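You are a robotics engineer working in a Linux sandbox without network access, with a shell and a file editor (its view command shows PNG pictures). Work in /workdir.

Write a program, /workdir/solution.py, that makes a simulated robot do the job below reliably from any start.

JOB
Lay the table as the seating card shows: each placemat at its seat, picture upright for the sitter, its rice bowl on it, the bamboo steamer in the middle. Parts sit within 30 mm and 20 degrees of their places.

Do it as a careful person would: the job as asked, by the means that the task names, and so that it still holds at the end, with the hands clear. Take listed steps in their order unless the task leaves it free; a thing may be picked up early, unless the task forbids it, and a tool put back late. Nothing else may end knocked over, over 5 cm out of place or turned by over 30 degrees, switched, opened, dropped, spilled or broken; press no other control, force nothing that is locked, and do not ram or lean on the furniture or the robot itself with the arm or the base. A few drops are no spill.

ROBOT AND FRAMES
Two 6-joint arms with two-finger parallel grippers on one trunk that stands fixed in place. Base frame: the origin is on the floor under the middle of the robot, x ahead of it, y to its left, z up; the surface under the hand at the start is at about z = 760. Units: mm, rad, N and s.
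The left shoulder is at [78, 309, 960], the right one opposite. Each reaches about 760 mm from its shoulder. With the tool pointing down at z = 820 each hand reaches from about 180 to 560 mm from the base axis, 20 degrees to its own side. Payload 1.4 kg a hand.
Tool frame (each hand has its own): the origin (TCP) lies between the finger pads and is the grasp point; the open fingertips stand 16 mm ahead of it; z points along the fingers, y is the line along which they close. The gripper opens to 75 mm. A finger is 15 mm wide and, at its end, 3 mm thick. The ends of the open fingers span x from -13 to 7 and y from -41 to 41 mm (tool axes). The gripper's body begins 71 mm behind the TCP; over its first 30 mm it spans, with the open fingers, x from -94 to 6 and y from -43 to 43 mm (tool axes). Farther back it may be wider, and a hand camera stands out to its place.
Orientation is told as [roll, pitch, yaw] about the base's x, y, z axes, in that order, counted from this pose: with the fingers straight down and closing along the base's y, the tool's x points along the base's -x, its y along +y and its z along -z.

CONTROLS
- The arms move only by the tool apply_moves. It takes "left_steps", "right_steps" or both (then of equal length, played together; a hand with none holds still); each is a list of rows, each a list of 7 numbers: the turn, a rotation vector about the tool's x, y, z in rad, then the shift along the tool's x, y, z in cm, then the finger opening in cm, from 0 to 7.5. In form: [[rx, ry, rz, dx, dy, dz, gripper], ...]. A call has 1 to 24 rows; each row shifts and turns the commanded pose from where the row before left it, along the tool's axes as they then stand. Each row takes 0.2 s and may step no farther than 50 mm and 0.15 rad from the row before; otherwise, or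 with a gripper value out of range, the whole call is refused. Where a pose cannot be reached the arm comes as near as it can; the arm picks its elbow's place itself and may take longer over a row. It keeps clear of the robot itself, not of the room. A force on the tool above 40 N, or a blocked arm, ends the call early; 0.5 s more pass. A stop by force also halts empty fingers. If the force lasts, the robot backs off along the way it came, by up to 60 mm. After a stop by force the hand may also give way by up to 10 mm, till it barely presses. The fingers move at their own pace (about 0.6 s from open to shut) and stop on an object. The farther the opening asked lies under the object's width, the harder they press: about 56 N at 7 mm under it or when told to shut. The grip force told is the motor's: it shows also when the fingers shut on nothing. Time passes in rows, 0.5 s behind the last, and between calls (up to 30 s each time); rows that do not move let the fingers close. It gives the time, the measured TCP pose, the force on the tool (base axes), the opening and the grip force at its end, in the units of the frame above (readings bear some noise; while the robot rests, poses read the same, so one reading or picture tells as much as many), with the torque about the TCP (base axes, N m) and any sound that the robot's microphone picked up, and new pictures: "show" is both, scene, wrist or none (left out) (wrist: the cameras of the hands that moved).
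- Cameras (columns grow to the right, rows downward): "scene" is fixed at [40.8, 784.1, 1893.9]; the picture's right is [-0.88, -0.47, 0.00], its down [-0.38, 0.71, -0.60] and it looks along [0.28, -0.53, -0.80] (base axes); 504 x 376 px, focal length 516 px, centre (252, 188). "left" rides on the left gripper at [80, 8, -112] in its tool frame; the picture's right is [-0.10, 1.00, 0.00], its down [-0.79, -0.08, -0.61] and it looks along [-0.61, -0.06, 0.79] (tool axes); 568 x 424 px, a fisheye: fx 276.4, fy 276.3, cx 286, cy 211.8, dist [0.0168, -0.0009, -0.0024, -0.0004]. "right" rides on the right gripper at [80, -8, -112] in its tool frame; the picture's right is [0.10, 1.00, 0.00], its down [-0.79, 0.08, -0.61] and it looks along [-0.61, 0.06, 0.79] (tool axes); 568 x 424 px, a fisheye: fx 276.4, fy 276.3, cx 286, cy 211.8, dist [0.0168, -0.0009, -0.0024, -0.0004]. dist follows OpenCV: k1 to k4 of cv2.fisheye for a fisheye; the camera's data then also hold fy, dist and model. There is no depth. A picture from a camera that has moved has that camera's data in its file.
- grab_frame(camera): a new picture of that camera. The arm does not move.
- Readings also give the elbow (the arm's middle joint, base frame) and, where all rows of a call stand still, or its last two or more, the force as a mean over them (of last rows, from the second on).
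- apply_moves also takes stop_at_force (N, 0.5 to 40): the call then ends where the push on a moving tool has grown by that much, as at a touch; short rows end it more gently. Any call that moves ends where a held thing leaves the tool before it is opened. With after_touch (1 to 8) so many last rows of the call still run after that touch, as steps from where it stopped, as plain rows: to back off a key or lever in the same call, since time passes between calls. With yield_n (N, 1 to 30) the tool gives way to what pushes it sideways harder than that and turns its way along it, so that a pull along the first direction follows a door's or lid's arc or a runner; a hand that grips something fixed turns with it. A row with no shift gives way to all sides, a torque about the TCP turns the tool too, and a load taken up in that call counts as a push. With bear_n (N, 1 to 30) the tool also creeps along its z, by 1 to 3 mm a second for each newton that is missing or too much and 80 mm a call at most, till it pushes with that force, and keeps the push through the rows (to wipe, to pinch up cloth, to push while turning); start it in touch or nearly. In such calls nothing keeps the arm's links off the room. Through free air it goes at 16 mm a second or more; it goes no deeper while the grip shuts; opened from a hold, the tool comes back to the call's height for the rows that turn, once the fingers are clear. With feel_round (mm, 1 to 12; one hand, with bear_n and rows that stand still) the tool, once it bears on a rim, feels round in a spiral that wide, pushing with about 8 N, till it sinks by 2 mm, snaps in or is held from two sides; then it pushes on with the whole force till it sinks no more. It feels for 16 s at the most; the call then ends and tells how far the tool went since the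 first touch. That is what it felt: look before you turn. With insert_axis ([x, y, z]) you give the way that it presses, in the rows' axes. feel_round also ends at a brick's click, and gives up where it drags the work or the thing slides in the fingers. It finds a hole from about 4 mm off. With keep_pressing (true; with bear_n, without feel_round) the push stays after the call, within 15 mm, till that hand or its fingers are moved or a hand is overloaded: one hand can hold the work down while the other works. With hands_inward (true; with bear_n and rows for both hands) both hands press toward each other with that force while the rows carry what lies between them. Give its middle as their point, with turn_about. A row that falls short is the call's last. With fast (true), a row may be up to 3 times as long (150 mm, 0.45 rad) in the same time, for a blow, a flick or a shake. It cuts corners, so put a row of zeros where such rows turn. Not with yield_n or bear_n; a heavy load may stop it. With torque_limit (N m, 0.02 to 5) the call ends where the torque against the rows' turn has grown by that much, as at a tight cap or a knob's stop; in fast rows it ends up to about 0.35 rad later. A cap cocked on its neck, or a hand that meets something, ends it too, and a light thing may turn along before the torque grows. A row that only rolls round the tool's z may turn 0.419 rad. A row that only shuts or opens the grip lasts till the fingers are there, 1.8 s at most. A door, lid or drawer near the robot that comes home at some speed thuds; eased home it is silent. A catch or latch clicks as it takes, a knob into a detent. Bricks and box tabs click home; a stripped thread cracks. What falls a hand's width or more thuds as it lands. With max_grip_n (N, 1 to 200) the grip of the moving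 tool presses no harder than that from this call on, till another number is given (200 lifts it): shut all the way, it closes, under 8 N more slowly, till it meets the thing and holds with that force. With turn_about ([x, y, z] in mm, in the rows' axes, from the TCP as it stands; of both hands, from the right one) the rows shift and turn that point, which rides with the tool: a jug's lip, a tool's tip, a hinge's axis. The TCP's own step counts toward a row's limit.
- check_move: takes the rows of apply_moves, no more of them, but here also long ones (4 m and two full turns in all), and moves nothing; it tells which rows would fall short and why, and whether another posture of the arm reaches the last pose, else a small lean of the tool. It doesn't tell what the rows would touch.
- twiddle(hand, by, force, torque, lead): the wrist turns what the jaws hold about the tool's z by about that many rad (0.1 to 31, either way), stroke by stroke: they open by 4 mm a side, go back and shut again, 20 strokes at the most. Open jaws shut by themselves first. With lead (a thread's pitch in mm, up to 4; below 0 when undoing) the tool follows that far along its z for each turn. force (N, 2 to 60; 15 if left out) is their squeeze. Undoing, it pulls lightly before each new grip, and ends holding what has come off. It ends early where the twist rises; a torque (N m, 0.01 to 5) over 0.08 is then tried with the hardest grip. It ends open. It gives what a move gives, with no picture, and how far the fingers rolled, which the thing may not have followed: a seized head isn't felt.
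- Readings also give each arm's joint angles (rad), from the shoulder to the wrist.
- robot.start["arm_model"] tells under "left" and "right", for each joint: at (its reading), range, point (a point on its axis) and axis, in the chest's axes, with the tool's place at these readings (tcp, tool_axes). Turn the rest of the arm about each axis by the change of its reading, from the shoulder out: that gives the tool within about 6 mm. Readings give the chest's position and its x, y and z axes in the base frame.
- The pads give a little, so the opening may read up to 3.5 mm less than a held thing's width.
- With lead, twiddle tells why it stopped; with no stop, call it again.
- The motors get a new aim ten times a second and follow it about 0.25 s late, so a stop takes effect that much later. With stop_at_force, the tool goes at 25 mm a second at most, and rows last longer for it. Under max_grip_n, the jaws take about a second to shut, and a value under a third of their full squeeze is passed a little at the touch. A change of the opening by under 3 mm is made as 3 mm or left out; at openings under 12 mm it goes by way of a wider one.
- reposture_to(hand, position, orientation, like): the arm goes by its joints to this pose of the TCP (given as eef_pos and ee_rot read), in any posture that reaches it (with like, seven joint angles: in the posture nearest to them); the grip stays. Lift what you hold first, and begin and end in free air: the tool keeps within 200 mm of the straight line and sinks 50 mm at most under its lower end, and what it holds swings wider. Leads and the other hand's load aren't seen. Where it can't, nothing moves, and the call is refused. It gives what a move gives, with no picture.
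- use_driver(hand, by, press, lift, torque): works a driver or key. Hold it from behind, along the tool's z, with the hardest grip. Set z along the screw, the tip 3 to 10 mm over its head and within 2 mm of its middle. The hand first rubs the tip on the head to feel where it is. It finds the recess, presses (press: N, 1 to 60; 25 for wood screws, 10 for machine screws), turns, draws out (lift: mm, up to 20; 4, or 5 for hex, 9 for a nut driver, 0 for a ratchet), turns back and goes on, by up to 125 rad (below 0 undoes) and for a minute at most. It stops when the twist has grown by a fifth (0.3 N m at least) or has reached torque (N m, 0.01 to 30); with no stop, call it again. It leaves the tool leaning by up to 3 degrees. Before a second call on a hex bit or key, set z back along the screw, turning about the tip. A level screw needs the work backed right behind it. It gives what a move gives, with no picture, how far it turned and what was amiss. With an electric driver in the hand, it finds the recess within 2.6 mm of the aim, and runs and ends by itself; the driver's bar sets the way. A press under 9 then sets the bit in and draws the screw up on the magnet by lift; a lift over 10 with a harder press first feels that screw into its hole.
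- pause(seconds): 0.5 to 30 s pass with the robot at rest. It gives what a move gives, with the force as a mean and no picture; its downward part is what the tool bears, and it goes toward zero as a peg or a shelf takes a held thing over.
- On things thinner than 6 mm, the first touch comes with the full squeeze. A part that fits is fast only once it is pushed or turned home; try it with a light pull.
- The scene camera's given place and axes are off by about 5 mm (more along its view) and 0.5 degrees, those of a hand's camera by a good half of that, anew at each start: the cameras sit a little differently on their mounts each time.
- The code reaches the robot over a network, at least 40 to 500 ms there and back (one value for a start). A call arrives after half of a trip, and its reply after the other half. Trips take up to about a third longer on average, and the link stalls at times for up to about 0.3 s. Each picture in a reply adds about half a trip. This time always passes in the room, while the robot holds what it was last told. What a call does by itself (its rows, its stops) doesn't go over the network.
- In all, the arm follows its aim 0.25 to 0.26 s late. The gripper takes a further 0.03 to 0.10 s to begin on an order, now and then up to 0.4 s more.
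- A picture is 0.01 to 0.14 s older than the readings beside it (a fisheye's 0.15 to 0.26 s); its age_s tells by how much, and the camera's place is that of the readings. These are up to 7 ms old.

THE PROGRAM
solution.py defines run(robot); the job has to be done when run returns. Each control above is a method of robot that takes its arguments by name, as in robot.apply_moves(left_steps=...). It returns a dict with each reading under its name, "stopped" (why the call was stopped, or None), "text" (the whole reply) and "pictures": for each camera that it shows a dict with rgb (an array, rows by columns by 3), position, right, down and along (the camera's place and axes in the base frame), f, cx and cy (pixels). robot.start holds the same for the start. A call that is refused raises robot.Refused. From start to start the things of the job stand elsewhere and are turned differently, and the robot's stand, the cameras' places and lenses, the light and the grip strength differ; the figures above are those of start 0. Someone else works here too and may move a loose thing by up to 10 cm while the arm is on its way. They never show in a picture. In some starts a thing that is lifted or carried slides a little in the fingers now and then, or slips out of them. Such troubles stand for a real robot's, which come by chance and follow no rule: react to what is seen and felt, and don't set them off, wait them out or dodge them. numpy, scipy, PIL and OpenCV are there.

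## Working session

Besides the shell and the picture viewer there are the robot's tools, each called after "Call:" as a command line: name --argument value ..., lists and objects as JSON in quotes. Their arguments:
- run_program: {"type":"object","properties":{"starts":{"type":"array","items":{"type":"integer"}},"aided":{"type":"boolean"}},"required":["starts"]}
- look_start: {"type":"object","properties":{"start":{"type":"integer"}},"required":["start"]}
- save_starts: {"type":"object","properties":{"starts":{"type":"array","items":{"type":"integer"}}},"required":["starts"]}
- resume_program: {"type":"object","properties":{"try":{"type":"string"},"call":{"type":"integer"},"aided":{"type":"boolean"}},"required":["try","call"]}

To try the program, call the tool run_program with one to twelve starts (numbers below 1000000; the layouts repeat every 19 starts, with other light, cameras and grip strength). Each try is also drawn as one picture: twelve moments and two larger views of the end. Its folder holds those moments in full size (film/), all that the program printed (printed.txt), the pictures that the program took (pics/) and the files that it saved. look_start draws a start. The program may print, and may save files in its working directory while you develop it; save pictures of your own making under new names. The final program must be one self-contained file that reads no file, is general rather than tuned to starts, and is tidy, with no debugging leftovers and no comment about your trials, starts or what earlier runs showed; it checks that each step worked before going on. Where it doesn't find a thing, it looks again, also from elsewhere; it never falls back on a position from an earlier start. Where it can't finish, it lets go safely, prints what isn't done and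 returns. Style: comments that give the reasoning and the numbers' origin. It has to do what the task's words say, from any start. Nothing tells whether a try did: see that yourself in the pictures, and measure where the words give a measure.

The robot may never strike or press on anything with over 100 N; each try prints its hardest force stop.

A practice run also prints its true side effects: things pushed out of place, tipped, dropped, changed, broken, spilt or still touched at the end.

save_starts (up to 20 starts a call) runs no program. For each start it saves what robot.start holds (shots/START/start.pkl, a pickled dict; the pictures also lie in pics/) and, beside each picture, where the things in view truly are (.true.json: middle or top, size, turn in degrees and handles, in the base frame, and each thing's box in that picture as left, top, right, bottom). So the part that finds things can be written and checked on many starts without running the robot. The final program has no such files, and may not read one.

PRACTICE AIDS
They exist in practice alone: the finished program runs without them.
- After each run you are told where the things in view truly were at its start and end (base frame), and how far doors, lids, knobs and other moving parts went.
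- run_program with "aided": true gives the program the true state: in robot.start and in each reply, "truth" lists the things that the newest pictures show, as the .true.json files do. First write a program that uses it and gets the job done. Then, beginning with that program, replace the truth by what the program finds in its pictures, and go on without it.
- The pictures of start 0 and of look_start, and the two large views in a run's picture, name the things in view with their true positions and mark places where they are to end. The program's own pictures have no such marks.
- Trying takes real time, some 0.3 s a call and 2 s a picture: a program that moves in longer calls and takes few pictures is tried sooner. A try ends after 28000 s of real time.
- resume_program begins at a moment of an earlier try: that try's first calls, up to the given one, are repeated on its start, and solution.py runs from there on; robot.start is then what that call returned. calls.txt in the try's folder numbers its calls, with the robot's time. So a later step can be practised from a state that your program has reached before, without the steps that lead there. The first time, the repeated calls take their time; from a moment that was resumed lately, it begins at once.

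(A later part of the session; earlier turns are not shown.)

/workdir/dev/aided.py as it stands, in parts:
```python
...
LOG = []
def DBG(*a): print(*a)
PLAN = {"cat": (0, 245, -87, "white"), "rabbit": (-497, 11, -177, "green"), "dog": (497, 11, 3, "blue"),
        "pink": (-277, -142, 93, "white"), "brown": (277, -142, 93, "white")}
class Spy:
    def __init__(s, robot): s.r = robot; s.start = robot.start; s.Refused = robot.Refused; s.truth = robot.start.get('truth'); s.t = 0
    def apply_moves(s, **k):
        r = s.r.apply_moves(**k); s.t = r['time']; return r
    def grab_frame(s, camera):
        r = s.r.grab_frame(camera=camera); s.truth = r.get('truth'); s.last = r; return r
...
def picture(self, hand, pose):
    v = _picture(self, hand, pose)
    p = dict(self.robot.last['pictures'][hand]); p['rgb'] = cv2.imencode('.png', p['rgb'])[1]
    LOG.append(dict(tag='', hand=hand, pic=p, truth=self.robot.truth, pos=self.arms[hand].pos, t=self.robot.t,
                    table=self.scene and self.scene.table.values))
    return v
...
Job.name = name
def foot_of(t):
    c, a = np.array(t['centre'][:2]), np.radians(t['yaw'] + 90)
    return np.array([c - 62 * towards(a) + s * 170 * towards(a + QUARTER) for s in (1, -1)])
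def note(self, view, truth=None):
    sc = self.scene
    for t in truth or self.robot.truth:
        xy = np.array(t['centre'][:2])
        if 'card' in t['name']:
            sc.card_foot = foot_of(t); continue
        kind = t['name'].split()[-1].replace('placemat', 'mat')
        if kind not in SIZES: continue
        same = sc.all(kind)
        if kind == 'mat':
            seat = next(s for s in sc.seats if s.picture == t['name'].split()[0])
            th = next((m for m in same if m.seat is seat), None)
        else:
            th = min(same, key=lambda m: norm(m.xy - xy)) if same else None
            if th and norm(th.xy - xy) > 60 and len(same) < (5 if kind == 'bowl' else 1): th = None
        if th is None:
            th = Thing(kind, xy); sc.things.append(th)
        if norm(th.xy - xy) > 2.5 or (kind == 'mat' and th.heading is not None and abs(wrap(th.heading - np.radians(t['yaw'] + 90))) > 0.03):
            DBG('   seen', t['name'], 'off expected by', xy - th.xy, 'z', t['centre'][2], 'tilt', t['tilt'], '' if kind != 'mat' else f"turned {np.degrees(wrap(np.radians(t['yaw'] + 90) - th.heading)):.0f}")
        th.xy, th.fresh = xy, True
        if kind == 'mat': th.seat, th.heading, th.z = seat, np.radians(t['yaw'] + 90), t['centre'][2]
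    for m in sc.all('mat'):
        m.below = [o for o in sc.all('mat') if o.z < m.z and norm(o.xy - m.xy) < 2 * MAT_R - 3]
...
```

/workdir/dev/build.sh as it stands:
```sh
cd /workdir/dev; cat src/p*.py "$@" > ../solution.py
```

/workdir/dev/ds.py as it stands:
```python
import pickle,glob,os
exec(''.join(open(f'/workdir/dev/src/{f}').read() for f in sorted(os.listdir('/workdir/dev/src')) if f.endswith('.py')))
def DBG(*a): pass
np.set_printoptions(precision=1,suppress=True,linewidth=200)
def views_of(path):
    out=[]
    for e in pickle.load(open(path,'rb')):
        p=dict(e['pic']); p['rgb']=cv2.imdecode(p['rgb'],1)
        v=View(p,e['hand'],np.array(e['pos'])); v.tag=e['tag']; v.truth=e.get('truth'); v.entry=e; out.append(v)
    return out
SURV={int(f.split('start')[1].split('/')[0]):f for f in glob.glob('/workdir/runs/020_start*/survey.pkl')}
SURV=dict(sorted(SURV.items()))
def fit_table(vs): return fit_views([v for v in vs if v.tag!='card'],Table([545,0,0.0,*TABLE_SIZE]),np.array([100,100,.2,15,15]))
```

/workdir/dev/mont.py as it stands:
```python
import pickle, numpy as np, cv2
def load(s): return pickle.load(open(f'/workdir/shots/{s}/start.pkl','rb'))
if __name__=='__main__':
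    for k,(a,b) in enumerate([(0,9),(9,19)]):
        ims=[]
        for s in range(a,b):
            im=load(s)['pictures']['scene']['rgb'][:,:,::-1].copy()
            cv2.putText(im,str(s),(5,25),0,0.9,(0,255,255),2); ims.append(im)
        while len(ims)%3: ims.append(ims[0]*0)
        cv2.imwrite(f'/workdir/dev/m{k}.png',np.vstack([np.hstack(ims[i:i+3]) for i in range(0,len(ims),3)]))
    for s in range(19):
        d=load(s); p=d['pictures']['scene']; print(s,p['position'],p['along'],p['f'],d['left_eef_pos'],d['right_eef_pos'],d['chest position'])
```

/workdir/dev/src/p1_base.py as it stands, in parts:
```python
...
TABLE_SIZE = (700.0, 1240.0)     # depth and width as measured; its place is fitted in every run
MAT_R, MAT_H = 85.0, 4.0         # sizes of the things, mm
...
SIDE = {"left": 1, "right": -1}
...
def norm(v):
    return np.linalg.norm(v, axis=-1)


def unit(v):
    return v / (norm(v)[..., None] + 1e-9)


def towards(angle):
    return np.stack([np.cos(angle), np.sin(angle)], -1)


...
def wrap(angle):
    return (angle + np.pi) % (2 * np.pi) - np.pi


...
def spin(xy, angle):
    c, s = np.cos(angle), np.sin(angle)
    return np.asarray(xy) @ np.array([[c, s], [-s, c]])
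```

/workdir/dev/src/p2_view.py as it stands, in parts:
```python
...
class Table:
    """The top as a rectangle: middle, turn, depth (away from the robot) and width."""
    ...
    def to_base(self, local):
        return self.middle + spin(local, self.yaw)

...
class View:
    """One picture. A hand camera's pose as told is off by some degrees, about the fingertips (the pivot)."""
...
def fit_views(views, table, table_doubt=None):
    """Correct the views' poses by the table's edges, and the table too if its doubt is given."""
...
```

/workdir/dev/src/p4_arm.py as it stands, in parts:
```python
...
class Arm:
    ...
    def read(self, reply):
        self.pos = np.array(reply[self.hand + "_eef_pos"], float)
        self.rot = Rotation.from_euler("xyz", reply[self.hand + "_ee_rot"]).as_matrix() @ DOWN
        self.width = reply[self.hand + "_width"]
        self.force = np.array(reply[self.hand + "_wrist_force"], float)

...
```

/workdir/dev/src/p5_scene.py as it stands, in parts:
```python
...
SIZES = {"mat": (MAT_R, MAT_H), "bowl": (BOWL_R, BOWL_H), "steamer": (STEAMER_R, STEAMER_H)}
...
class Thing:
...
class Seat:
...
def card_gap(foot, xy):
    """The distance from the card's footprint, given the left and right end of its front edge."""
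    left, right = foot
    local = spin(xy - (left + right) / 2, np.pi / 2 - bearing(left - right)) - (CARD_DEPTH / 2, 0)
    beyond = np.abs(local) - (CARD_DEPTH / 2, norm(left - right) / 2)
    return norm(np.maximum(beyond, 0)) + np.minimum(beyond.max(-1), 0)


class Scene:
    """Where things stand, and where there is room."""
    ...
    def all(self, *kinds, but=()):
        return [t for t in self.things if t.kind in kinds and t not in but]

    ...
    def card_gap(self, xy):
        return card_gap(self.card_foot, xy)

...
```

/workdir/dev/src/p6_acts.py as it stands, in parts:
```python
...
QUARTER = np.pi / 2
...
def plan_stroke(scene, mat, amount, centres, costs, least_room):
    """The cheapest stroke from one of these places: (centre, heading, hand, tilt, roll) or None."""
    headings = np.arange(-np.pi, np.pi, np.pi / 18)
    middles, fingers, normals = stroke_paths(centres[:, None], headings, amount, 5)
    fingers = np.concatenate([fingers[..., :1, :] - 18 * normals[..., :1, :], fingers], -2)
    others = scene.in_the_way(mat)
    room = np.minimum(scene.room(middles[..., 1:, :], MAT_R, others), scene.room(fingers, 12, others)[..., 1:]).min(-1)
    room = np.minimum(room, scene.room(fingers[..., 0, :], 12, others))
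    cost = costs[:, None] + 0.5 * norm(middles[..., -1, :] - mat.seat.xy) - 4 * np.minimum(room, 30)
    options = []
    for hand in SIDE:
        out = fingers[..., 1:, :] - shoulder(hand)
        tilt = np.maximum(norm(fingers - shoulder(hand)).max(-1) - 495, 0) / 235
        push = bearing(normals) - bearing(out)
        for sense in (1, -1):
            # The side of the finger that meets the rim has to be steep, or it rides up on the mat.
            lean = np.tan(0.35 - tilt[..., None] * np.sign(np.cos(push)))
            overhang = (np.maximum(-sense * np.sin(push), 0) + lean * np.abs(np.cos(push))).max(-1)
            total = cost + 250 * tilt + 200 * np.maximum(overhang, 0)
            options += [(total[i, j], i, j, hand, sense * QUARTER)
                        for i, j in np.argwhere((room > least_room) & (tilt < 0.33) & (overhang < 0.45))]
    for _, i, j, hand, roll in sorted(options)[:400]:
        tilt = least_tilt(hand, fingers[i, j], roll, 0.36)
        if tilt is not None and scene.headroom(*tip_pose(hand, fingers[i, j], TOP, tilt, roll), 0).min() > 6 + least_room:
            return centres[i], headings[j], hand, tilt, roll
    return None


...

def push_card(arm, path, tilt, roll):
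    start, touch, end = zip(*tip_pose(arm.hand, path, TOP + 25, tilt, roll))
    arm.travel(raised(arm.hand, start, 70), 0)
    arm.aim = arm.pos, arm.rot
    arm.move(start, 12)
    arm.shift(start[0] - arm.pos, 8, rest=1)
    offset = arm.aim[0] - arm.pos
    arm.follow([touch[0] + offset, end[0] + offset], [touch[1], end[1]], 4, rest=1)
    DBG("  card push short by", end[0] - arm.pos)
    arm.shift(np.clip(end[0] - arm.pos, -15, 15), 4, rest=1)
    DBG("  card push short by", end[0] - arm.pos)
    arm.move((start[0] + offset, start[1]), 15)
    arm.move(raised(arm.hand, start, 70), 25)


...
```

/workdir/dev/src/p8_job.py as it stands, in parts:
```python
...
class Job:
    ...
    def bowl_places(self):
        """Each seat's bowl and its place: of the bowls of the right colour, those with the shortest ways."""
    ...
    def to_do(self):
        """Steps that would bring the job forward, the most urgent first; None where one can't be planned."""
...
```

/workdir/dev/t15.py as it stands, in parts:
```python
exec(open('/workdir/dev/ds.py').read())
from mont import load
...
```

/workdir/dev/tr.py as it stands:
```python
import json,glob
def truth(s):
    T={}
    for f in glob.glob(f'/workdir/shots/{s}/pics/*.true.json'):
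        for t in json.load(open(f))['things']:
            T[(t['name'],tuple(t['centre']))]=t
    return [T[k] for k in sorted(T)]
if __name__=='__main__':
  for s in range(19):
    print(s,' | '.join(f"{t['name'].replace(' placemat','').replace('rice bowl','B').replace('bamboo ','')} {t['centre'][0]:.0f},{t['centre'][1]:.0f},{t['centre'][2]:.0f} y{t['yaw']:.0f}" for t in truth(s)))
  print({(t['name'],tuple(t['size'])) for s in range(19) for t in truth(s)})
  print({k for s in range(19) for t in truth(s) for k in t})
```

```bash
cd /workdir/dev; cat > mock.py <<'E'
import sys
exec(open('/workdir/dev/ds.py').read())
exec(open('/workdir/dev/aided.py').read().split('class Spy')[0].replace('def DBG(*a): print(*a)',''))
src=open('/workdir/dev/aided.py').read(); exec(src[src.index('def foot_of'):src.index('def note')])
from mont import load
from tr import truth
import time
if os.path.exists('tables.pkl'): TABLES=pickle.load(open('tables.pkl','rb'))
else:
    TABLES={}
    for s in range(19):
        st=load(s); L=[View(st['pictures']['scene'])]+[View(st['pictures'][h],h,np.array(st[h+'_eef_pos'])) for h in SIDE]
        TABLES[s]=fit_views(L,Table([535,0,0.0,*TABLE_SIZE]),np.array([100,100,.2,5,5])).values; print(s,TABLES[s],np.degrees(TABLES[s][2]))
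    pickle.dump(TABLES,open('tables.pkl','wb'))
def make(s):
    job=Job.__new__(Job); Job.__init__(job,type('R',(),dict(start=load(s))))
    table=Table(TABLES[s])
    seats=[Seat(table.to_base(np.array([-v,-u],float)),np.radians(y+87)+table.yaw,c,n) for n,(u,v,y,c) in PLAN.items()]
    sc=job.scene=Scene(table,None,seats,table.to_base(np.array([-27.,0])))
    for t in truth(s):
        xy=np.array(t['centre'][:2])
        if 'card' in t['name']: sc.card_foot=foot_of(t); job.card_home=xy; continue
        kind=t['name'].split()[-1].replace('placemat','mat')
        if kind not in SIZES: continue
        th=Thing(kind,xy); sc.things.append(th); th.z=t['centre'][2]
        if kind=='mat': th.seat=next(x for x in seats if x.picture==t['name'].split()[0]); th.heading=np.radians(t['yaw']+90)
    bowls=sorted(sc.all('bowl'),key=lambda b:-b.xy[1])
    for b in bowls: b.colour='white'
    max(bowls[:3],key=lambda b:b.xy[1]-b.xy[0]).colour='green'; bowls[3].colour='blue'
    return job
def relate(sc):
    for m in sc.all('mat'): m.below=[o for o in sc.all('mat') if o.z<m.z and norm(o.xy-m.xy)<167]
    for m in sc.all('mat'):
        if not m.below: m.z=762
def draw(sc,label):
    im=np.full((200,330,3),230,np.uint8); P=lambda xy:(int(165-xy[1]/4),int(240-xy[0]/4))
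    cv2.polylines(im,[np.array([P(sc.table.to_base(np.array(c)*sc.table.size/2)) for c in ((1,1),(1,-1),(-1,-1),(-1,1))])],True,(0,0,200))
    cv2.line(im,P(sc.card_foot[0]),P(sc.card_foot[1]),(0,0,0),2)
    for s in sc.seats: cv2.circle(im,P(s.xy),21,(170,170,170))
    for t in sorted(sc.things,key=lambda t:t.z):
        cv2.circle(im,P(t.xy),int(t.radius/4),dict(mat=(200,200,120),bowl=(255,255,255),steamer=(80,160,200))[t.kind],-1); cv2.circle(im,P(t.xy),int(t.radius/4),(0,0,0))
        if t.kind=='mat': cv2.putText(im,t.seat.picture[:2],P(t.xy),0,.4,(0,0,0))
    cv2.putText(im,label,(2,12),0,.38,(0,0,0)); return im
def sim(s,verbose=False,seed=0):
    rng=np.random.default_rng(seed); job=make(s); sc=job.scene; log=[]; ims=[]; t0=time.time()
    cap={}
    G=globals()
    G['drag']=lambda arm,path,tilt,roll,level,depth: cap.update(k='drag',d=path[-1]-path[0],level=level)
    G['stroke']=lambda arm,c,h,amount,tilt,roll: cap.update(k='stroke',a=amount)
    G['nudge']=lambda arm,mat,d,rot,sink: cap.update(k='nudge',d=21*towards(d))
    G['carry']=lambda *a: cap.update(k='carry',rise=a[3])
    G['push_card']=lambda arm,path,*a: cap.update(k='card',path=path)
    for n in range(90):
        relate(sc); step=next(filter(None,job.to_do()),None)
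        if not step: break
        ims.append(draw(sc,f"{n} {step.label[:30]} {step.hand[0]}"))
        step.act(None); t=step.thing
        log.append({'drag':'d','stroke':'T','nudge':'n','carry':'C' if cap.get('rise',0)>50 else 'c','card':'K'}[cap['k']] if 'pull' not in step.label else 'p')
        if 'aside' in step.label: log[-1]='S'
        if 'where' in step.label: log[-1]='w'
        if 'park' in step.label: log[-1]={'c':'k','C':'H'}[log[-1]]
        if verbose: print(n,step.label,step.hand,t and (t.seat.picture if t.seat else t.kind),t and t.xy,step.end)
        if cap['k']=='drag':
            d=cap['d']*(1-.08*rng.random())+rng.normal(0,3,2); t.xy=t.xy+d; t.heading+=rng.normal(0,.0003*norm(d))
            if cap['level']==2:
                for o in t.below: o.xy=o.xy+d
        elif cap['k']=='stroke': t.xy=step.end+rng.normal(0,6,2); t.heading+=cap['a']*rng.uniform(.7,1.05)
        elif cap['k']=='nudge': t.xy=t.xy+cap['d']
        elif cap['k']=='carry': t.xy=step.end+rng.normal(0,4,2)
        else:
            foot=sc.card_foot; back=spin(unit(foot[0]-foot[1]),-QUARTER); mid=foot.mean(0)+62*back; lever=cap['path'][1]-mid; push=cap['path'][2]-cap['path'][1]
            shift=(180**2*push+lever*(lever@push))/(180**2+lever@lever); ang=(lever[0]*shift[1]-lever[1]*shift[0])/180**2
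            sc.card_foot=mid+shift+spin(foot-mid,ang)
        if t: t.done=False
    ims.append(draw(sc,'end'))
    bad=[m.seat.picture for m in sc.all('mat') if norm(m.xy-m.seat.xy)>28 or abs(wrap(m.heading-m.seat.heading))>.3]+[b.colour for b,xy in job.bowl_places() if norm(b.xy-xy)>20]+['steamer']*int(norm(sc.all('steamer')[0].xy-sc.middle)>20)
    print(s,len(log),''.join(log),'BAD' if bad else 'ok',bad,'cardgap',[round(float(sc.card_gap(x.xy)-85)) for x in sc.seats[3:]],'%.0fs'%(time.time()-t0),flush=True)
    if verbose:
        ims=ims[:30]
        while len(ims)%5: ims.append(ims[0]*0)
        cv2.imwrite('a.png',np.vstack([np.hstack(ims[i:i+5]) for i in range(0,len(ims),5)]))
if __name__=='__main__':
    if sys.argv[1]=='v': sim(int(sys.argv[2]),True,int(sys.argv[3]) if len(sys.argv)>3 else 0)
    else:
        for s in sys.argv[1:]: sim(int(s))
E
timeout 500 python3 mock.py v 0
```

```text
0 [ 565.1   -4.9    0.1  702.4 1236.8] 3.1622801970254715
1 [ 570.7  -10.6    0.1  701.5 1238.2] 3.6801276298108685
2 [ 565.8   -9.2    0.1  698.9 1236.2] 3.662597148636901
3 [ 517.2  -54.5    0.1  700.7 1238.1] 3.476153452851842
4 [ 560.6  -16.6    0.   702.  1243.9] 1.9178310551907376
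5 [ 516.    45.7    0.1  702.  1238.9] 3.2402526286886615
6 [ 515.4  -10.6    0.1  699.4 1240.5] 3.5032122877104945
7 [ 515.9   37.5    0.1  700.1 1239.7] 3.233800086014892
8 [ 528.6   27.     0.1  700.1 1240. ] 2.913197926886748
9 [ 516.    38.1    0.1  699.5 1239.1] 3.1497449981863057
10 [ 517.9  -16.2    0.1  701.6 1240.4] 3.1279433995613424
11 [ 519.8   -8.6    0.1  703.2 1243.6] 3.4586330970063317
12 [ 518.5  -63.1    0.1  700.9 1240.8] 3.5726947093727253
13 [ 524.1  -57.7    0.1  702.4 1242.1] 3.9343819565322535
14 [ 511.9  -67.7    0.1  698.2 1244.2] 3.1531738784243752
15 [ 570.4   -3.7    0.1  702.1 1237.3] 3.794051789293214
16 [ 512.3   -6.6    0.1  696.6 1238.8] 3.810764165716824
17 [ 516.4  -60.1    0.1  697.5 1239.7] 3.0593533072048555
18 [ 518.1   38.5    0.1  703.9 1241.5] 3.477338621619342Traceback (most recent call last):
  File "/workdir/dev/mock.py", line 83, in <module>
    if sys.argv[1]=='v': sim(int(sys.argv[2]),True,int(sys.argv[3]) if len(sys.argv)>3 else 0)
                         ~~~^^^^^^^^^^^^^^^^^^^^^^^^^^^^^^^^^^^^^^^^^^^^^^^^^^^^^^^^^^^^^^^^^^
  File "/workdir/dev/mock.py", line 54, in sim
    relate(sc); step=next(filter(None,job.to_do()),None)
                     ~~~~^^^^^^^^^^^^^^^^^^^^^^^^^^^^^^^
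  File "<string>", line 929, in to_do
  File "<string>", line 949, in mat_steps
  File "<string>", line 1094, in park
  File "<string>", line 433, in room
  File "<string>", line 423, in card_gap
  File "<string>", line 398, in card_gap
TypeError: cannot unpack non-iterable NoneType object
```

```bash
cd /workdir/dev; python3 - <<'E'
from tr import truth
for s in range(19): print(s,[(t['centre'],t['yaw']) for t in truth(s) if 'card' in t['name']],len(truth(s)))
E
python3 - <<'E'
s=open('/workdir/dev/mock.py').read()
s=s.replace("    bowls=sorted(","    if sc.card_foot is None: t=dict(centre=[824,-24],yaw=-85); sc.card_foot=foot_of(t); job.card_home=np.array([824.,-24])\n    bowls=sorted(")
open('/workdir/dev/mock.py','w').write(s)
E
timeout 500 python3 mock.py v 0
```

```text
0 [] 11
1 [] 11
2 [] 11
3 [] 11
4 [] 11
5 [([707.0, -14.0, 874.0], -93.0)] 12
6 [] 11
7 [] 11
8 [] 11
9 [] 11
10 [] 11
11 [] 11
12 [] 11
13 [] 11
14 [] 11
15 [] 11
16 [] 11
17 [] 11
18 [] 11
0 park a bowl right bowl [ 326. -239.] [ 313.  -177.4]
1 park a steamer right steamer [ 590. -387.] [ 362.3 -345. ]
2 park a bowl left bowl [559. 307.] [354.8 515.9]
3 pull a mat off the pile right brown [491. -38.] [368.8   6.5]
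4 nudge a mat over the one below right dog [ 524. -104.] [ 536.9 -119.3]
5 nudge a mat over the one below right dog [ 537.5 -120.1] [ 550.4 -135.4]
6 pull a mat off the pile right dog [ 551.  -136.2] [ 641.  -243.4]Traceback (most recent call last):
  File "/workdir/dev/mock.py", line 84, in <module>
    if sys.argv[1]=='v': sim(int(sys.argv[2]),True,int(sys.argv[3]) if len(sys.argv)>3 else 0)
                         ~~~^^^^^^^^^^^^^^^^^^^^^^^^^^^^^^^^^^^^^^^^^^^^^^^^^^^^^^^^^^^^^^^^^^
  File "/workdir/dev/mock.py", line 55, in sim
    relate(sc); step=next(filter(None,job.to_do()),None)
                     ~~~~^^^^^^^^^^^^^^^^^^^^^^^^^^^^^^^
  File "<string>", line 929, in to_do
  File "<string>", line 958, in mat_steps
  File "<string>", line 989, in deliver
  File "<string>", line 619, in plan_stroke
ValueError: operands could not be broadcast together with shapes (1,36,4) (1,36,5) 
```

```bash
cd /workdir/dev; python3 - <<'E'
s=open('/workdir/dev/mock.py').read()
s=s.replace("t=dict(centre=[824,-24],yaw=-85); sc.card_foot=foot_of(t); job.card_home=np.array([824.,-24])","t=CARDS.get(s,dict(centre=list(table.to_base(np.array([240.,0]))),yaw=-87)); sc.card_foot=foot_of(t); job.card_home=np.array(t['centre'][:2],float)")
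s=s.replace("def make(s):","CARDS={0:dict(centre=[824,-24],yaw=-85),3:dict(centre=[769,-125],yaw=-89)}\nfor s_,f in SURV.items():\n    for e in pickle.load(open(f,'rb')):\n        for t in e['truth'] or []:\n            if 'card' in t['name']: CARDS[s_]=t\ndef make(s):")
open('/workdir/dev/mock.py','w').write(s)
p='/workdir/dev/src/p6_acts.py'; s=open(p).read()
s=s.replace('''    room = np.minimum(scene.room(middles[..., 1:, :], MAT_R, others), scene.room(fingers, 12, others)[..., 1:]).min(-1)
    room = np.minimum(room, scene.room(fingers[..., 0, :], 12, others))
''','''    room = np.minimum(scene.room(middles[..., 1:, :], MAT_R, others).min(-1), scene.room(fingers, 12, others).min(-1))
''')
open(p,'w').write(s)
E
timeout 500 python3 mock.py v 0
```

```text
0 park a bowl right bowl [ 326. -239.] [ 313.  -177.4]
1 park a steamer right steamer [ 590. -387.] [ 362.3 -345. ]
2 park a bowl left bowl [559. 307.] [354.8 515.9]
3 pull a mat off the pile right brown [491. -38.] [368.8   6.5]
4 nudge a mat over the one below right dog [ 524. -104.] [ 536.9 -119.3]
5 nudge a mat over the one below right dog [ 537.5 -120.1] [ 550.4 -135.4]
6 pull a mat off the pile right dog [ 551.  -136.2] [ 641.  -243.4]
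7 drag a mat to where it can be turned right dog [ 635.2 -243.4] [ 613.6 -361.1]
8 turn a mat right dog [ 612.7 -355.9] [ 654.1 -259.9]
9 turn a mat right dog [ 656.6 -253.6] [ 670.6 -225.8]
10 drag a mat to its seat right dog [ 678.8 -229.8] [ 581.5 -501.7]
11 drag a mat to its seat right dog [ 586.6 -490.6] [ 581.5 -501.7]
12 nudge a mat over the one below right rabbit [545.  67.] [545.  87.]
13 nudge a mat over the one below left rabbit [545.  88.] [545. 108.]
14 pull a mat off the pile left rabbit [545. 109.] [519.  256.7]
15 drag a mat to its seat left pink [553.  69.] [708.7 273.3]
16 turn a mat left brown [377.6   2.2] [458.9  81.9]
17 turn a mat left brown [451.3  91. ] [415.8  38.2]
18 turn a mat left brown [420.5  39.8] [471.2  77. ]
19 drag a mat to its seat right brown [480.   88.7] [671.8 -75.4]
20 drag a mat to its seat right brown [660.1 -68.1] [ 722.1 -273.6]
21 drag a mat to where it can be turned right brown [ 718.  -271.5] [ 670.2 -297.9]
22 drag a mat to its seat right brown [ 669.7 -298.2] [ 722.1 -273.6]
23 drag a mat to its seat left pink [702.3 267.8] [691.6 279.5]
24 turn a mat left rabbit [520.9 255.8] [495.3 303.7]
25 drag a mat to its seat left rabbit [482. 304.] [526.7 490.8]
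26 turn a mat right cat [ 504. -119.] [454.1 -67.9]
27 turn a mat right cat [450.1 -62.2] [390.6 -18.6]
28 drag a mat to its seat right cat [402.6 -17.4] [320.4 -18.4]
29 carry a bowl to its place right bowl [ 360. -523.] [ 722.1 -273.6]
30 carry a bowl to its place left bowl [352.7 517.4] [691.6 279.5]
31 carry a bowl to its place right bowl [ 313.5 -178. ] [ 581.5 -501.7]
32 carry a bowl to its place left bowl [321. 381.] [526.7 490.8]
33 carry a bowl to its place left bowl [340. 219.] [320.4 -18.4]
34 carry a steamer to its place right steamer [ 364.9 -344.6] [538.1  -6.4]
0 35 kkkpnnpwTTddnnpdTTTddwddTdTTdcccccc ok [] cardgap [65, 8] 4s
```

View /workdir/dev/a.png

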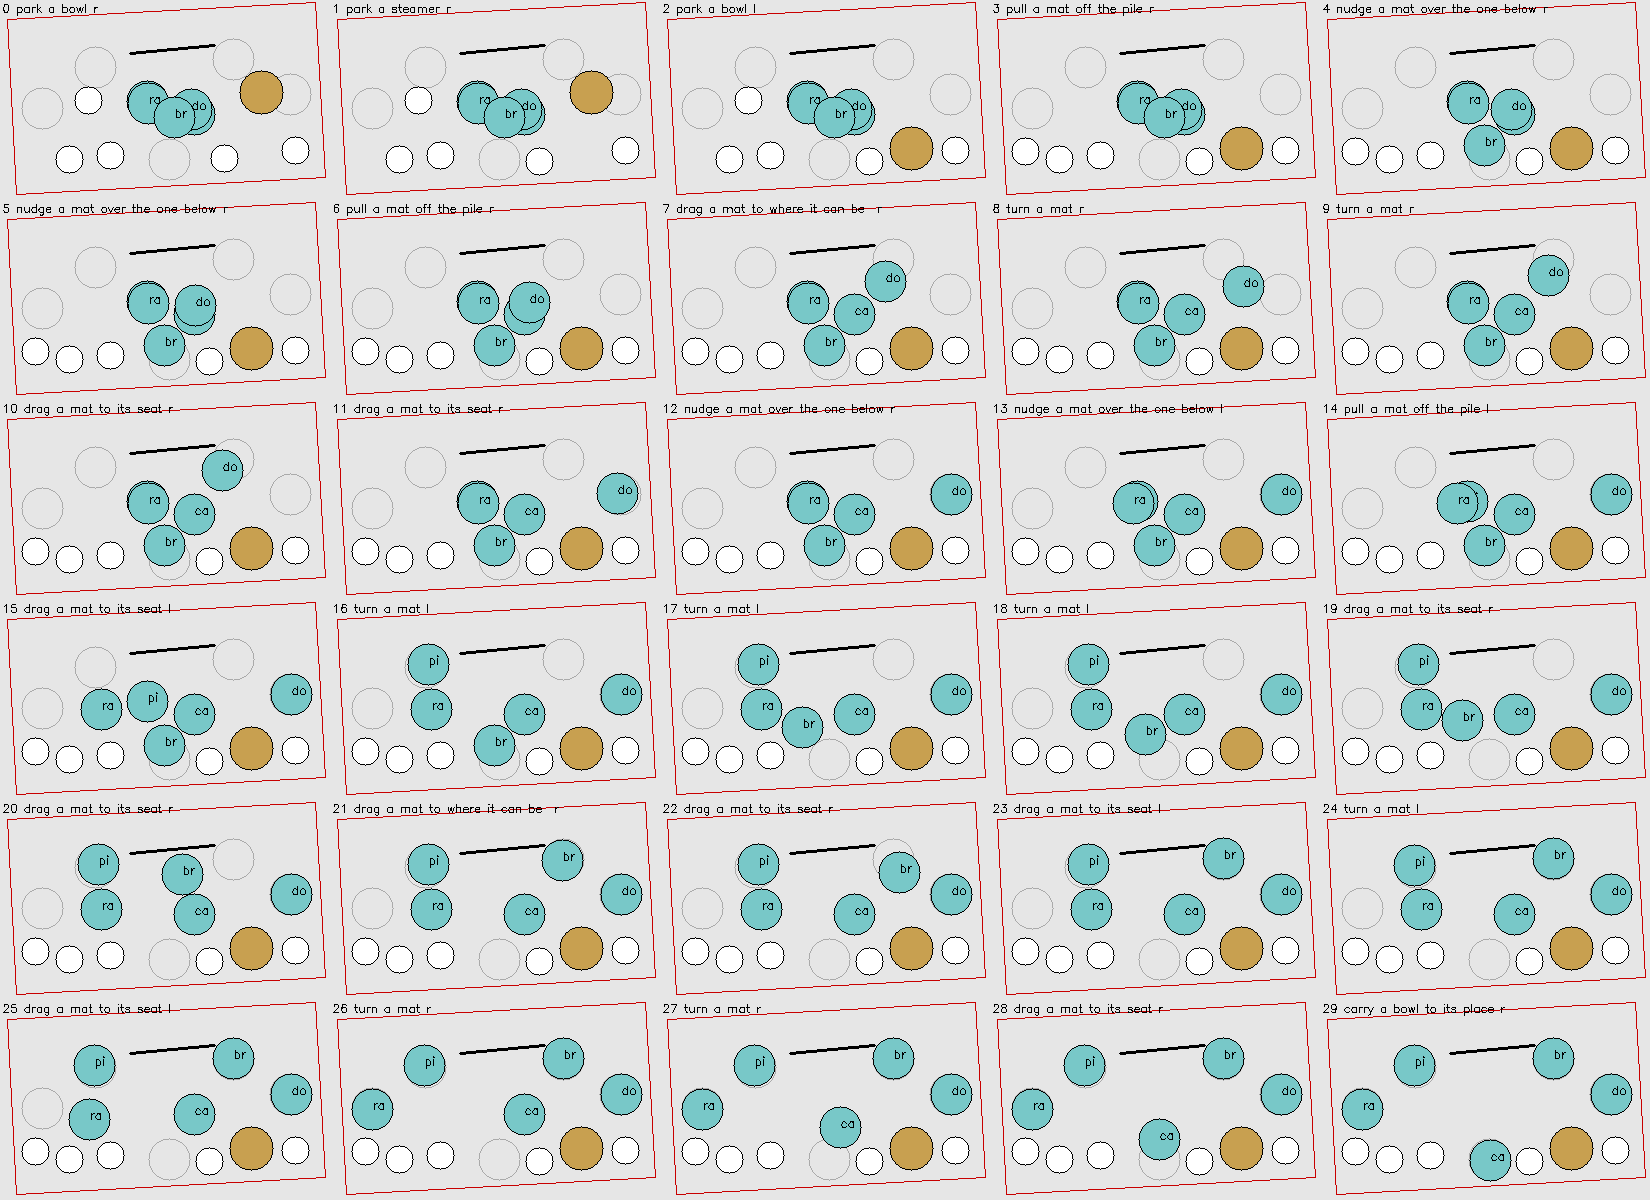

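```bash
cd /workdir/dev; (timeout 550 python3 mock.py 1 2 3 4 5 6 7 8 9 > /tmp/m1.txt 2>&1 & timeout 550 python3 mock.py 10 11 12 13 14 15 16 17 18 > /tmp/m2.txt 2>&1; wait); cat /tmp/m1.txt /tmp/m2.txt; sh build.sh aided.py
```

```text
1 37 kkkKKpnnpwTTddnnpTddkwTTwTddTTdcccccc ok [] cardgap [-13, 130] 4s
2 40 kkkpnnpwTTddnnpTddwTdSwTwTwTddTTddcccccc ok [] cardgap [-3, 60] 3s
3 36 kKKpnnpnnpddTdHkwwTTwTTddTdTTdcccccc ok [] cardgap [120, -3] 13s
4 38 kkkKKpnnpwTTddnnpTddSwTwTTdddTTdcccccc ok [] cardgap [-18, 141] 3s
5 37 kkkKKpnnpwTTdnnpTdTdSwTwTdTdTddcccccc ok [] cardgap [65, -18] 3s
6 44 knnnnnnnnpnnpnnpdTddkkwTddkSTSTdwTTdTdcccccc ok [] cardgap [28, 28] 19s
7 35 HkkpnnpwTTdnnpTddSwTTTTdTdTTdcccccc ok [] cardgap [28, 28] 2s
8 37 kkkKKnpnnpwTTdnnpdTdSwTTTTdTdTdcccccc ok [] cardgap [85, -3] 3s
9 44 kpSnnpTddSkSnpSSSkkkwTdTdTdSwTTTddwTTdcccccc ok [] cardgap [28, 28] 23s
10 38 kpSnnpTddSkknpSSTwTwTTddTTdwwTddcccccc ok [] cardgap [52, -1] 13s
11 35 kkknnpnpwTdTdnnpdwTdSwTTdTdTdcccccc ok [] cardgap [28, 28] 3s
12 40 kKKpnnpnnpdTdkkwTdTTdSwTTTddTdTTddcccccc ok [] cardgap [-7, 90] 13s
13 39 kpSnnpTddSHknpSTwTTTdTTddTdddTdTdcccccc ok [] cardgap [28, 28] 12s
14 37 kpSnnpTddnnpkkSTwTTdTTTdTdTddddcccccc ok [] cardgap [28, 28] 12s
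15 38 kkkKKpnnpwTTdnnpTddSwTTwTdTdTTddcccccc ok [] cardgap [64, -13] 3s
16 38 kpSnnpddTdnnpkkKKTTwTddwTTdddTTdcccccc ok [] cardgap [121, -3] 13s
17 39 kpnnnpnnpwTdTddkkwTTdSTwTwTddTTTdcccccc ok [] cardgap [28, 28] 17s
18 39 knnpnnpnnpdTddkkKwTddkSTSTdTdTdTdcccccc ok [] cardgap [98, -3] 13s
```

Call:
run_program --starts '[0]' --aided true

```text
start 0: the program ran to its end; ended at 414 s after 243 calls; force stops 0; side effects: none; picture: runs/021_start0/film.png
truly, at the start (base frame, mm): cat placemat middle [504.0, -119.0, 762.0], turned -24.0 degrees; rice bowl middle [340.0, 219.0, 789.0], turned 6.0 degrees; rabbit placemat middle [545.0, 67.0, 766.0], turned -154.0 degrees; rice bowl middle [321.0, 381.0, 789.0], turned 170.0 degrees; pink bear placemat middle [553.0, 69.0, 762.0], turned 91.0 degrees; rice bowl middle [559.0, 307.0, 789.0], turned 80.0 degrees; brown bear placemat middle [491.0, -38.0, 770.0], turned -162.0 degrees; rice bowl middle [360.0, -523.0, 789.0], turned -78.0 degrees; dog placemat middle [524.0, -104.0, 766.0], turned 51.0 degrees; rice bowl middle [326.0, -239.0, 789.0], turned -92.0 degrees; bamboo steamer middle [590.0, -387.0, 786.0], turned 72.0 degrees
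truly, at the end (base frame, mm): cat placemat middle [500.0, -134.0, 762.0], turned -27.0 degrees; rice bowl middle [340.0, 219.0, 789.0], turned 6.0 degrees; rabbit placemat middle [535.0, 499.0, 762.0], turned -172.0 degrees; rice bowl middle [321.0, 381.0, 789.0], turned 170.0 degrees; pink bear placemat middle [691.0, 275.0, 762.0], turned 99.0 degrees; rice bowl middle [356.0, 509.0, 789.0], turned 118.0 degrees; brown bear placemat middle [388.0, -13.0, 764.0], turned -179.0 degrees; rice bowl middle [360.0, -523.0, 789.0], turned -78.0 degrees; dog placemat middle [515.0, -137.0, 766.0], turned 42.0 degrees; rice bowl middle [310.0, -170.0, 789.0], turned -78.0 degrees; bamboo steamer middle [361.0, -356.0, 786.0], turned 61.0 degrees
dz 6 F [-9.6  1.1  2.9]
  slide err [-9.7  9.8] lead [-2.8  6.6] z 760 dz 7 F [ 3.6 -3.9  2. ]
  slide err [-2.1 -3.2] lead [-9.7 15.1] z 760 dz 6 F [ 1.  -0.3  1.2]
   seen rabbit placemat off expected by [13.9  0.9] z 762.0 tilt 0 turned -7
STEP drag a mat to its seat left rabbit [634. 313.] askew -5 t=300 to [526.8 488.7]
  slide err [-14.4  -2.7] lead [-8.1 13.3] z 766 dz 14 F [ 2.6 -0.9  2.7]
  slide err [-3.3 -4.8] lead [-19.6  11.2] z 766 dz 13 F [ 4.7 -1.4  1.4]
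  slide err [-0.7 -2.6] lead [-22.3   7.3] z 766 dz 13 F [ 5.7 -0.7  0.1]
  slide err [-1.  -0.2] lead [-22.8   5.2] z 766 dz 13 F [ 0.3 -1.7  2.9]
   seen rabbit placemat off expected by [ 11.2 -12.7] z 762.0 tilt 0 turned 7
STEP drag a mat to its seat left pink [554.  65.] askew 1 t=323 to [691.7 277.5]
  slide err [-14.4   1.8] lead [ 8.5 13.1] z 770 dz 13 F [-3.  -0.6  2.1]
  slide err [-3.1  0. ] lead [-3.  14.5] z 769 dz 13 F [-3.1 -0.1  1.6]
  slide err [-1. -1.] lead [-5.5 14.5] z 770 dz 14 F [-2.6 -2.4  2. ]
  slide err [0.6 0.9] lead [-6.3 13.7] z 770 dz 13 F [-2.3 -1.7  2.1]
  slide err [-0.4 -1. ] lead [-5.8 14.5] z 770 dz 13 F [-4.4 -1.9  2.2]
   seen pink bear placemat off expected by [-13.7 -29.5] z 762.0 tilt 0 turned 11
STEP turn a mat left pink [678. 248.] askew -10 t=347 to [687.5 268.5]
  slide err [-3.6  4.8] lead [6.2 3.6] z 760 dz 6 F [-8.9  1.3  2.1]
  slide err [-4.5 12.8] lead [1.  7.1] z 760 dz 6 F [-0.5 -3.7  3.2]
  slide err [-3.5 -3.1] lead [-2.3 17.4] z 761 dz 7 F [ 3.7 -2.1  1.8]
   seen pink bear placemat off expected by [ 9.5 -5.5] z 762.0 tilt 0 turned -5
STEP drag a mat to its seat left pink [697. 263.] askew -5 t=372 to [691.7 277.5]
  slide err [-6.5  1.1] lead [-5.3 14.7] z 771 dz 14 F [ 0.9 -0.8  1.1]
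   seen pink bear placemat off expected by [-0.7 -2.5] z 762.0 tilt 0 turned 1
STEP turn a mat left rabbit [538. 476.] askew -12 t=391 to [522.8 498.5]
  slide err [-2.2  1.9] lead [0.  7.2] z 759 dz 6 F [-4.7 -2.8  2.9]
  slide err [-13.6   8.2] lead [-5.7  4.4] z 760 dz 7 F [ 8.6 -0.7  2.6]
  slide err [-1.  -1.7] lead [-15.9  11.9] z 761 dz 6 F [ 6.6 -1.7  2. ]
   seen rabbit placemat off expected by [12.2  0.5] z 762.0 tilt 0 turned -7
END cat [ 179.4 -113.5] 60
END rabbit [ 8.2 10.3] 5
END pink [-0.7 -2.5] 6
END brown [-334.4  262.7] 88
END dog [-66.8 366.8] 39
END bowl white [ 19.4 239.5]
END bowl green [-205.8 -107.7]
END bowl blue [-271.8  333.8]
END bowl white [-335.7  231.5]
END bowl white [-362.4 -247.3]
END steamer [-177.3 -347.6] time 414.0
```

```bash
cd /workdir; grep -v "slide err" runs/021_start0/printed.txt | head -120 | cut -c1-150
```

```text
table [565.3  -6.9] 3.1696988301771634 [ 702.6 1238.3]
STEP park a bowl left bowl [559. 307.] t=22 to [354.9 513.1]
  grasp [-1.1 -0.5 -1.2] width 12.2
  carried [-2.4  0.6  9.1] sag 16.399999999999977 width 12.2
  set [-1.8  1.6 -1.1] width 12.2
   seen rice bowl off expected by [ 1.1 -4.1] z 789.0 tilt 0 
STEP park a bowl right bowl [ 326. -239.] t=52 to [ 313.2 -180.3]
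  grasp [-0.8 -3.1 -2.2] width 8.9
  carried [ 1.1 -1.   3.6] sag 7.899999999999977 width 8.9
  set [ 1.3  0.3 -6.6] width 8.9
   seen rice bowl off expected by [-3.2 10.3] z 789.0 tilt 0 
STEP park a steamer right steamer [ 590. -387.] t=77 to [ 362.5 -347.8]
  grasp [ 3.9 -0.2 11.1] width 0.0
Could not park a steamer: the fingers missed the steamer
   seen bamboo steamer off expected by [218.5  22.8] z 786.0 tilt 0 
STEP park a steamer right steamer [ 581. -325.] t=92 to [ 362.5 -347.8]
  grasp [-0.7  0.3  0.9] width 3.0
  carried [-13.3   0.9   7.8] sag 17.5 width 3.0
  set [ 0.6 -0.5  0.2] width 3.0
Could not park a steamer: right arm: out of reach
   seen bamboo steamer off expected by [-1.5 -8.2] z 786.0 tilt 0 
STEP pull a mat off the pile right brown [491. -38.] askew -105 t=119 to [368.8   6.5]
   seen brown bear placemat off expected by [ 23.2 -14.5] z 766.0 tilt 3 turned -13
STEP nudge a mat over the one below right rabbit [544.  67.] askew -23 t=142 to [544.  87.]
  hover 2.6 [-0.3  0.9] [ 0.2 -0.3 -0.4]
  hover 2.3 [-0.3  0.9] [ 0.2 -0.3 -0.4]
  hover 2.3 [-0.6  1.1] [ 0.2 -0.5 -0.4]
  hover 2.3 [-0.6  1.3] [ 0.2 -0.5 -0.4]
  hover 1.9 [-0.5  1.2] [ 0.3 -0.7 -0.4]
  hover 1.8 [-0.3  1. ] [ 0.3 -0.7 -0.4]
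  hover 1.9 [-0.1  1. ] [ 0.3 -0.7 -0.4]
  hover 1.8 [-0.   1.2] [ 0.4 -0.7 -0.4]
  hover 1.5 [0.1 1.2] [ 0.4 -0.8 -0.5]
  hover 0.9 [0.8 1.3] [ 0.5 -1.  -0.4]
  hover 1.0 [1.  1.4] [ 0.6 -1.  -0.4]
  hover 1.0 [1.1 1.5] [ 0.6 -1.  -0.5]
  open 2.3 [4.4 7.3]
  open 2.7 [4.5 9.4]
  open 3.5 [ 6.5 12.2]
   seen rabbit placemat off expected by [ 2. -9.] z 766.0 tilt 0 turned 1
   seen dog placemat off expected by [-1. -5.] z 766.0 tilt 0 turned -4
STEP nudge a mat over the one below left rabbit [546.  78.] askew -24 t=174 to [549.5  97.7]
  hover 3.8 [-1.9 -2.2] [ 0.4 -0.8  0.2]
  hover 0.4 [-2.4 -1.7] [ 0.5 -0.6  0.2]
  open 0.4 [-2.7 -3.1]
  open -0.9 [-3.9 -1.7]
  open -0.6 [-2.8 -0.7]
   seen cat placemat off expected by [ -4. -13.] z 762.0 tilt 0 turned -2
   seen rabbit placemat off expected by [ 5.5 13.3] z 766.0 tilt 0 turned -2
   seen pink bear placemat off expected by [-1. -3.] z 762.0 tilt 0 turned 1
   seen brown bear placemat off expected by [-4. -5.] z 764.0 tilt 1 turned -4
   seen dog placemat off expected by [ -8. -28.] z 766.0 tilt 0 turned -5
STEP pull a mat off the pile left rabbit [555. 111.] askew -22 t=198 to [555. 251.]
   seen rabbit placemat off expected by [ 14. -16.] z 762.0 tilt 0 turned 8
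STEP turn a mat left rabbit [569. 235.] askew -30 t=223 to [597.6 296.6]
   seen rabbit placemat off expected by [  0.4 -36.6] z 762.0 tilt 0 turned -10
STEP turn a mat left rabbit [598. 260.] askew -20 t=250 to [613.5 302.7]
   seen rabbit placemat off expected by [  8.5 -17.7] z 762.0 tilt 0 turned -8
STEP turn a mat left rabbit [622. 285.] askew -12 t=274 to [620.1 312.1]
   seen rabbit placemat off expected by [13.9  0.9] z 762.0 tilt 0 turned -7
STEP drag a mat to its seat left rabbit [634. 313.] askew -5 t=300 to [526.8 488.7]
   seen rabbit placemat off expected by [ 11.2 -12.7] z 762.0 tilt 0 turned 7
STEP drag a mat to its seat left pink [554.  65.] askew 1 t=323 to [691.7 277.5]
   seen pink bear placemat off expected by [-13.7 -29.5] z 762.0 tilt 0 turned 11
STEP turn a mat left pink [678. 248.] askew -10 t=347 to [687.5 268.5]
   seen pink bear placemat off expected by [ 9.5 -5.5] z 762.0 tilt 0 turned -5
STEP drag a mat to its seat left pink [697. 263.] askew -5 t=372 to [691.7 277.5]
   seen pink bear placemat off expected by [-0.7 -2.5] z 762.0 tilt 0 turned 1
STEP turn a mat left rabbit [538. 476.] askew -12 t=391 to [522.8 498.5]
   seen rabbit placemat off expected by [12.2  0.5] z 762.0 tilt 0 turned -7
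END cat [ 179.4 -113.5] 60
END rabbit [ 8.2 10.3] 5
END pink [-0.7 -2.5] 6
END brown [-334.4  262.7] 88
END dog [-66.8 366.8] 39
END bowl white [ 19.4 239.5]
END bowl green [-205.8 -107.7]
END bowl blue [-271.8  333.8]
END bowl white [-335.7  231.5]
END bowl white [-362.4 -247.3]
END steamer [-177.3 -347.6] time 414.0
```

View /workdir/runs/021_start0/film.png

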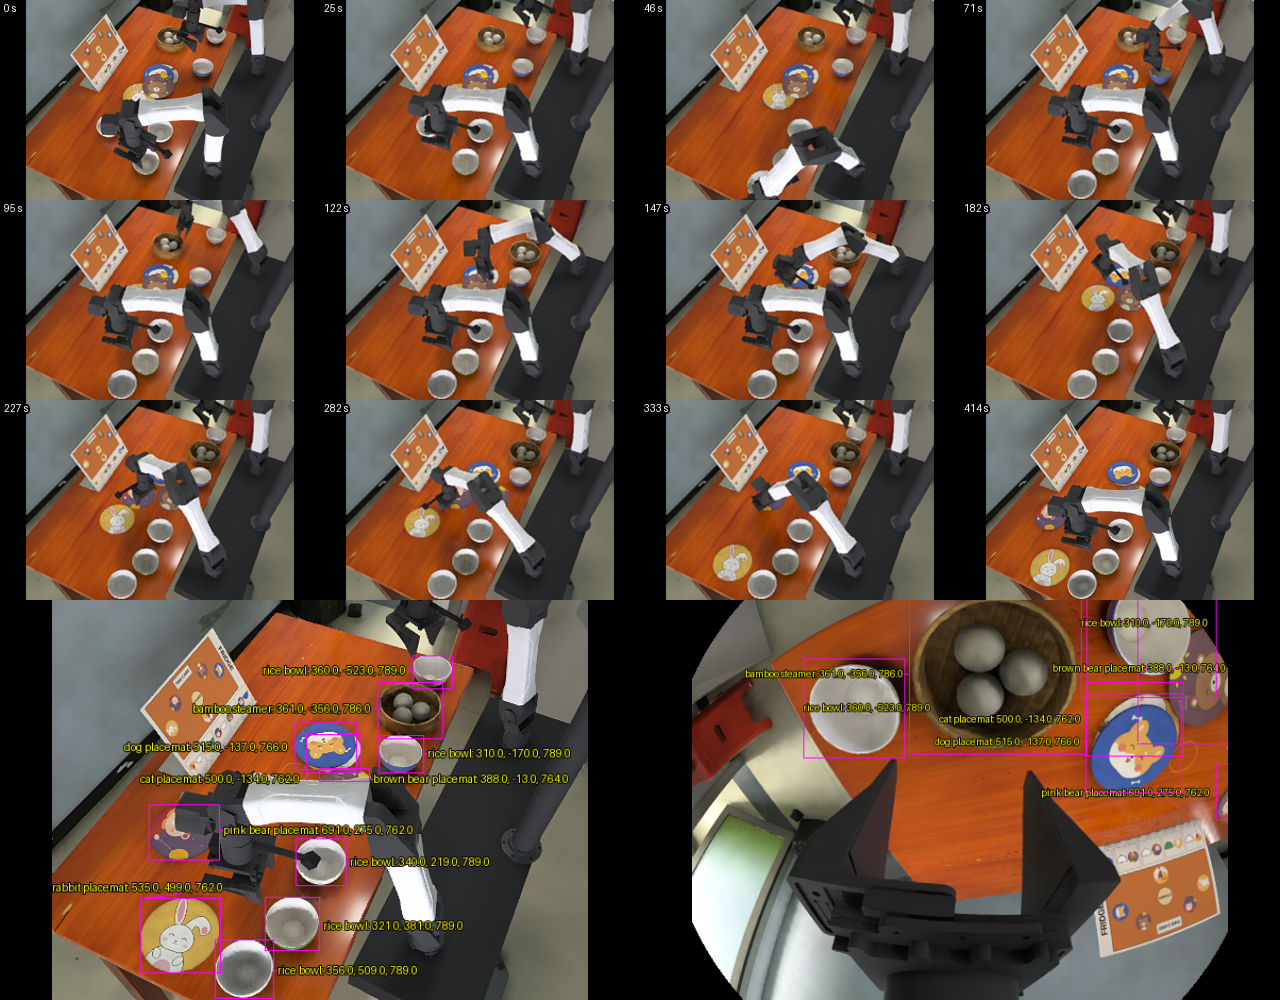

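```bash
cd /workdir; awk '/t=119/,/t=142/' runs/021_start0/printed.txt | cut -c1-130;  awk '/t=198/,/t=274/' runs/021_start0/printed.txt | cut -c1-130; grep -n "" runs/021_start0/calls.txt | sed -n 118,150p | cut -c1-160
```

```text
STEP pull a mat off the pile right brown [491. -38.] askew -105 t=119 to [368.8   6.5]
  slide err [-14.7 -13.1] lead [-19.2   7. ] z 767 dz 15 F [4.1 0.3 4.8]
  slide err [ -6.6 -11. ] lead [-30.9  -3.5] z 766 dz 16 F [ 4.9 -0.9  5.4]
  slide err [-4.8 -9.1] lead [-36.2 -12.3] z 765 dz 17 F [6.2 2.6 6.2]
   seen brown bear placemat off expected by [ 23.2 -14.5] z 766.0 tilt 3 turned -13
STEP nudge a mat over the one below right rabbit [544.  67.] askew -23 t=142 to [544.  87.]
STEP pull a mat off the pile left rabbit [555. 111.] askew -22 t=198 to [555. 251.]
  slide err [-7.4  1.2] lead [ 0.  20.4] z 766 dz 16 F [-2.8 -1.8  3.9]
  slide err [-7.  -3.8] lead [-5.9 21.4] z 766 dz 17 F [ 3.4 -2.5  4.3]
  slide err [-4.7  0.4] lead [-11.5  18.4] z 766 dz 17 F [ 0.2 -2.9  5.1]
   seen rabbit placemat off expected by [ 14. -16.] z 762.0 tilt 0 turned 8
STEP turn a mat left rabbit [569. 235.] askew -30 t=223 to [597.6 296.6]
  slide err [7.2 4.7] lead [5.5 4.6] z 758 dz 6 F [-4.2 -0.8  2. ]
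  slide err [-5.5 11.3] lead [-0.2  7.2] z 759 dz 6 F [ 0.4 -4.5  4.4]
  slide err [-4.3  0.9] lead [-2.3 16.7] z 759 dz 6 F [ 1.6 -3.7  4. ]
  slide err [-2. -5.] lead [-3.2 18.1] z 759 dz 6 F [ 4.4 -3.8  2.9]
  slide err [ 2.  -2.4] lead [-3.8 14.4] z 759 dz 5 F [-4.   0.3  2.7]
   seen rabbit placemat off expected by [  0.4 -36.6] z 762.0 tilt 0 turned -10
STEP turn a mat left rabbit [598. 260.] askew -20 t=250 to [613.5 302.7]
  slide err [2.4 5.3] lead [5.5 4.6] z 758 dz 6 F [-4.5 -0.3  1.6]
  slide err [-7.6 11.3] lead [-0.2  7.2] z 759 dz 7 F [ 1.2 -3.8  5.5]
  slide err [-2.6 -7. ] lead [-3.8 17. ] z 759 dz 6 F [ 4.2 -1.6  2.7]
  slide err [0.  1.7] lead [-5.6 11.5] z 759 dz 5 F [-7.   1.1  1.9]
   seen rabbit placemat off expected by [  8.5 -17.7] z 762.0 tilt 0 turned -8
STEP turn a mat left rabbit [622. 285.] askew -12 t=274 to [620.1 312.1]
118:118 202.5 s apply_moves
119:119 204.1 s apply_moves
120:120 206.3 s apply_moves
121:121 207.5 s apply_moves
122:122 209.9 s apply_moves
123:123 211.9 s apply_moves
124:124 213.1 s apply_moves
125:125 214.0 s apply_moves
126:126 215.0 s apply_moves
127:127 217.4 s apply_moves
128:128 218.8 s apply_moves
129:129 222.6 s apply_moves
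130:130 222.9 s grab_frame
131:131 226.7 s apply_moves
132:132 228.3 s apply_moves
133:133 230.5 s apply_moves
134:134 231.4 s apply_moves
135:135 232.8 s apply_moves
136:136 234.0 s apply_moves
137:137 235.6 s apply_moves
138:138 237.2 s apply_moves
139:139 238.8 s apply_moves
140:140 240.2 s apply_moves
141:141 241.3 s apply_moves
142:142 242.3 s apply_moves
143:143 243.5 s apply_moves
144:144 244.9 s apply_moves
145:145 246.3 s apply_moves
146:146 249.7 s apply_moves
147:147 250.0 s grab_frame
148:148 254.0 s apply_moves
149:149 255.6 s apply_moves
150:150 257.8 s apply_moves
```

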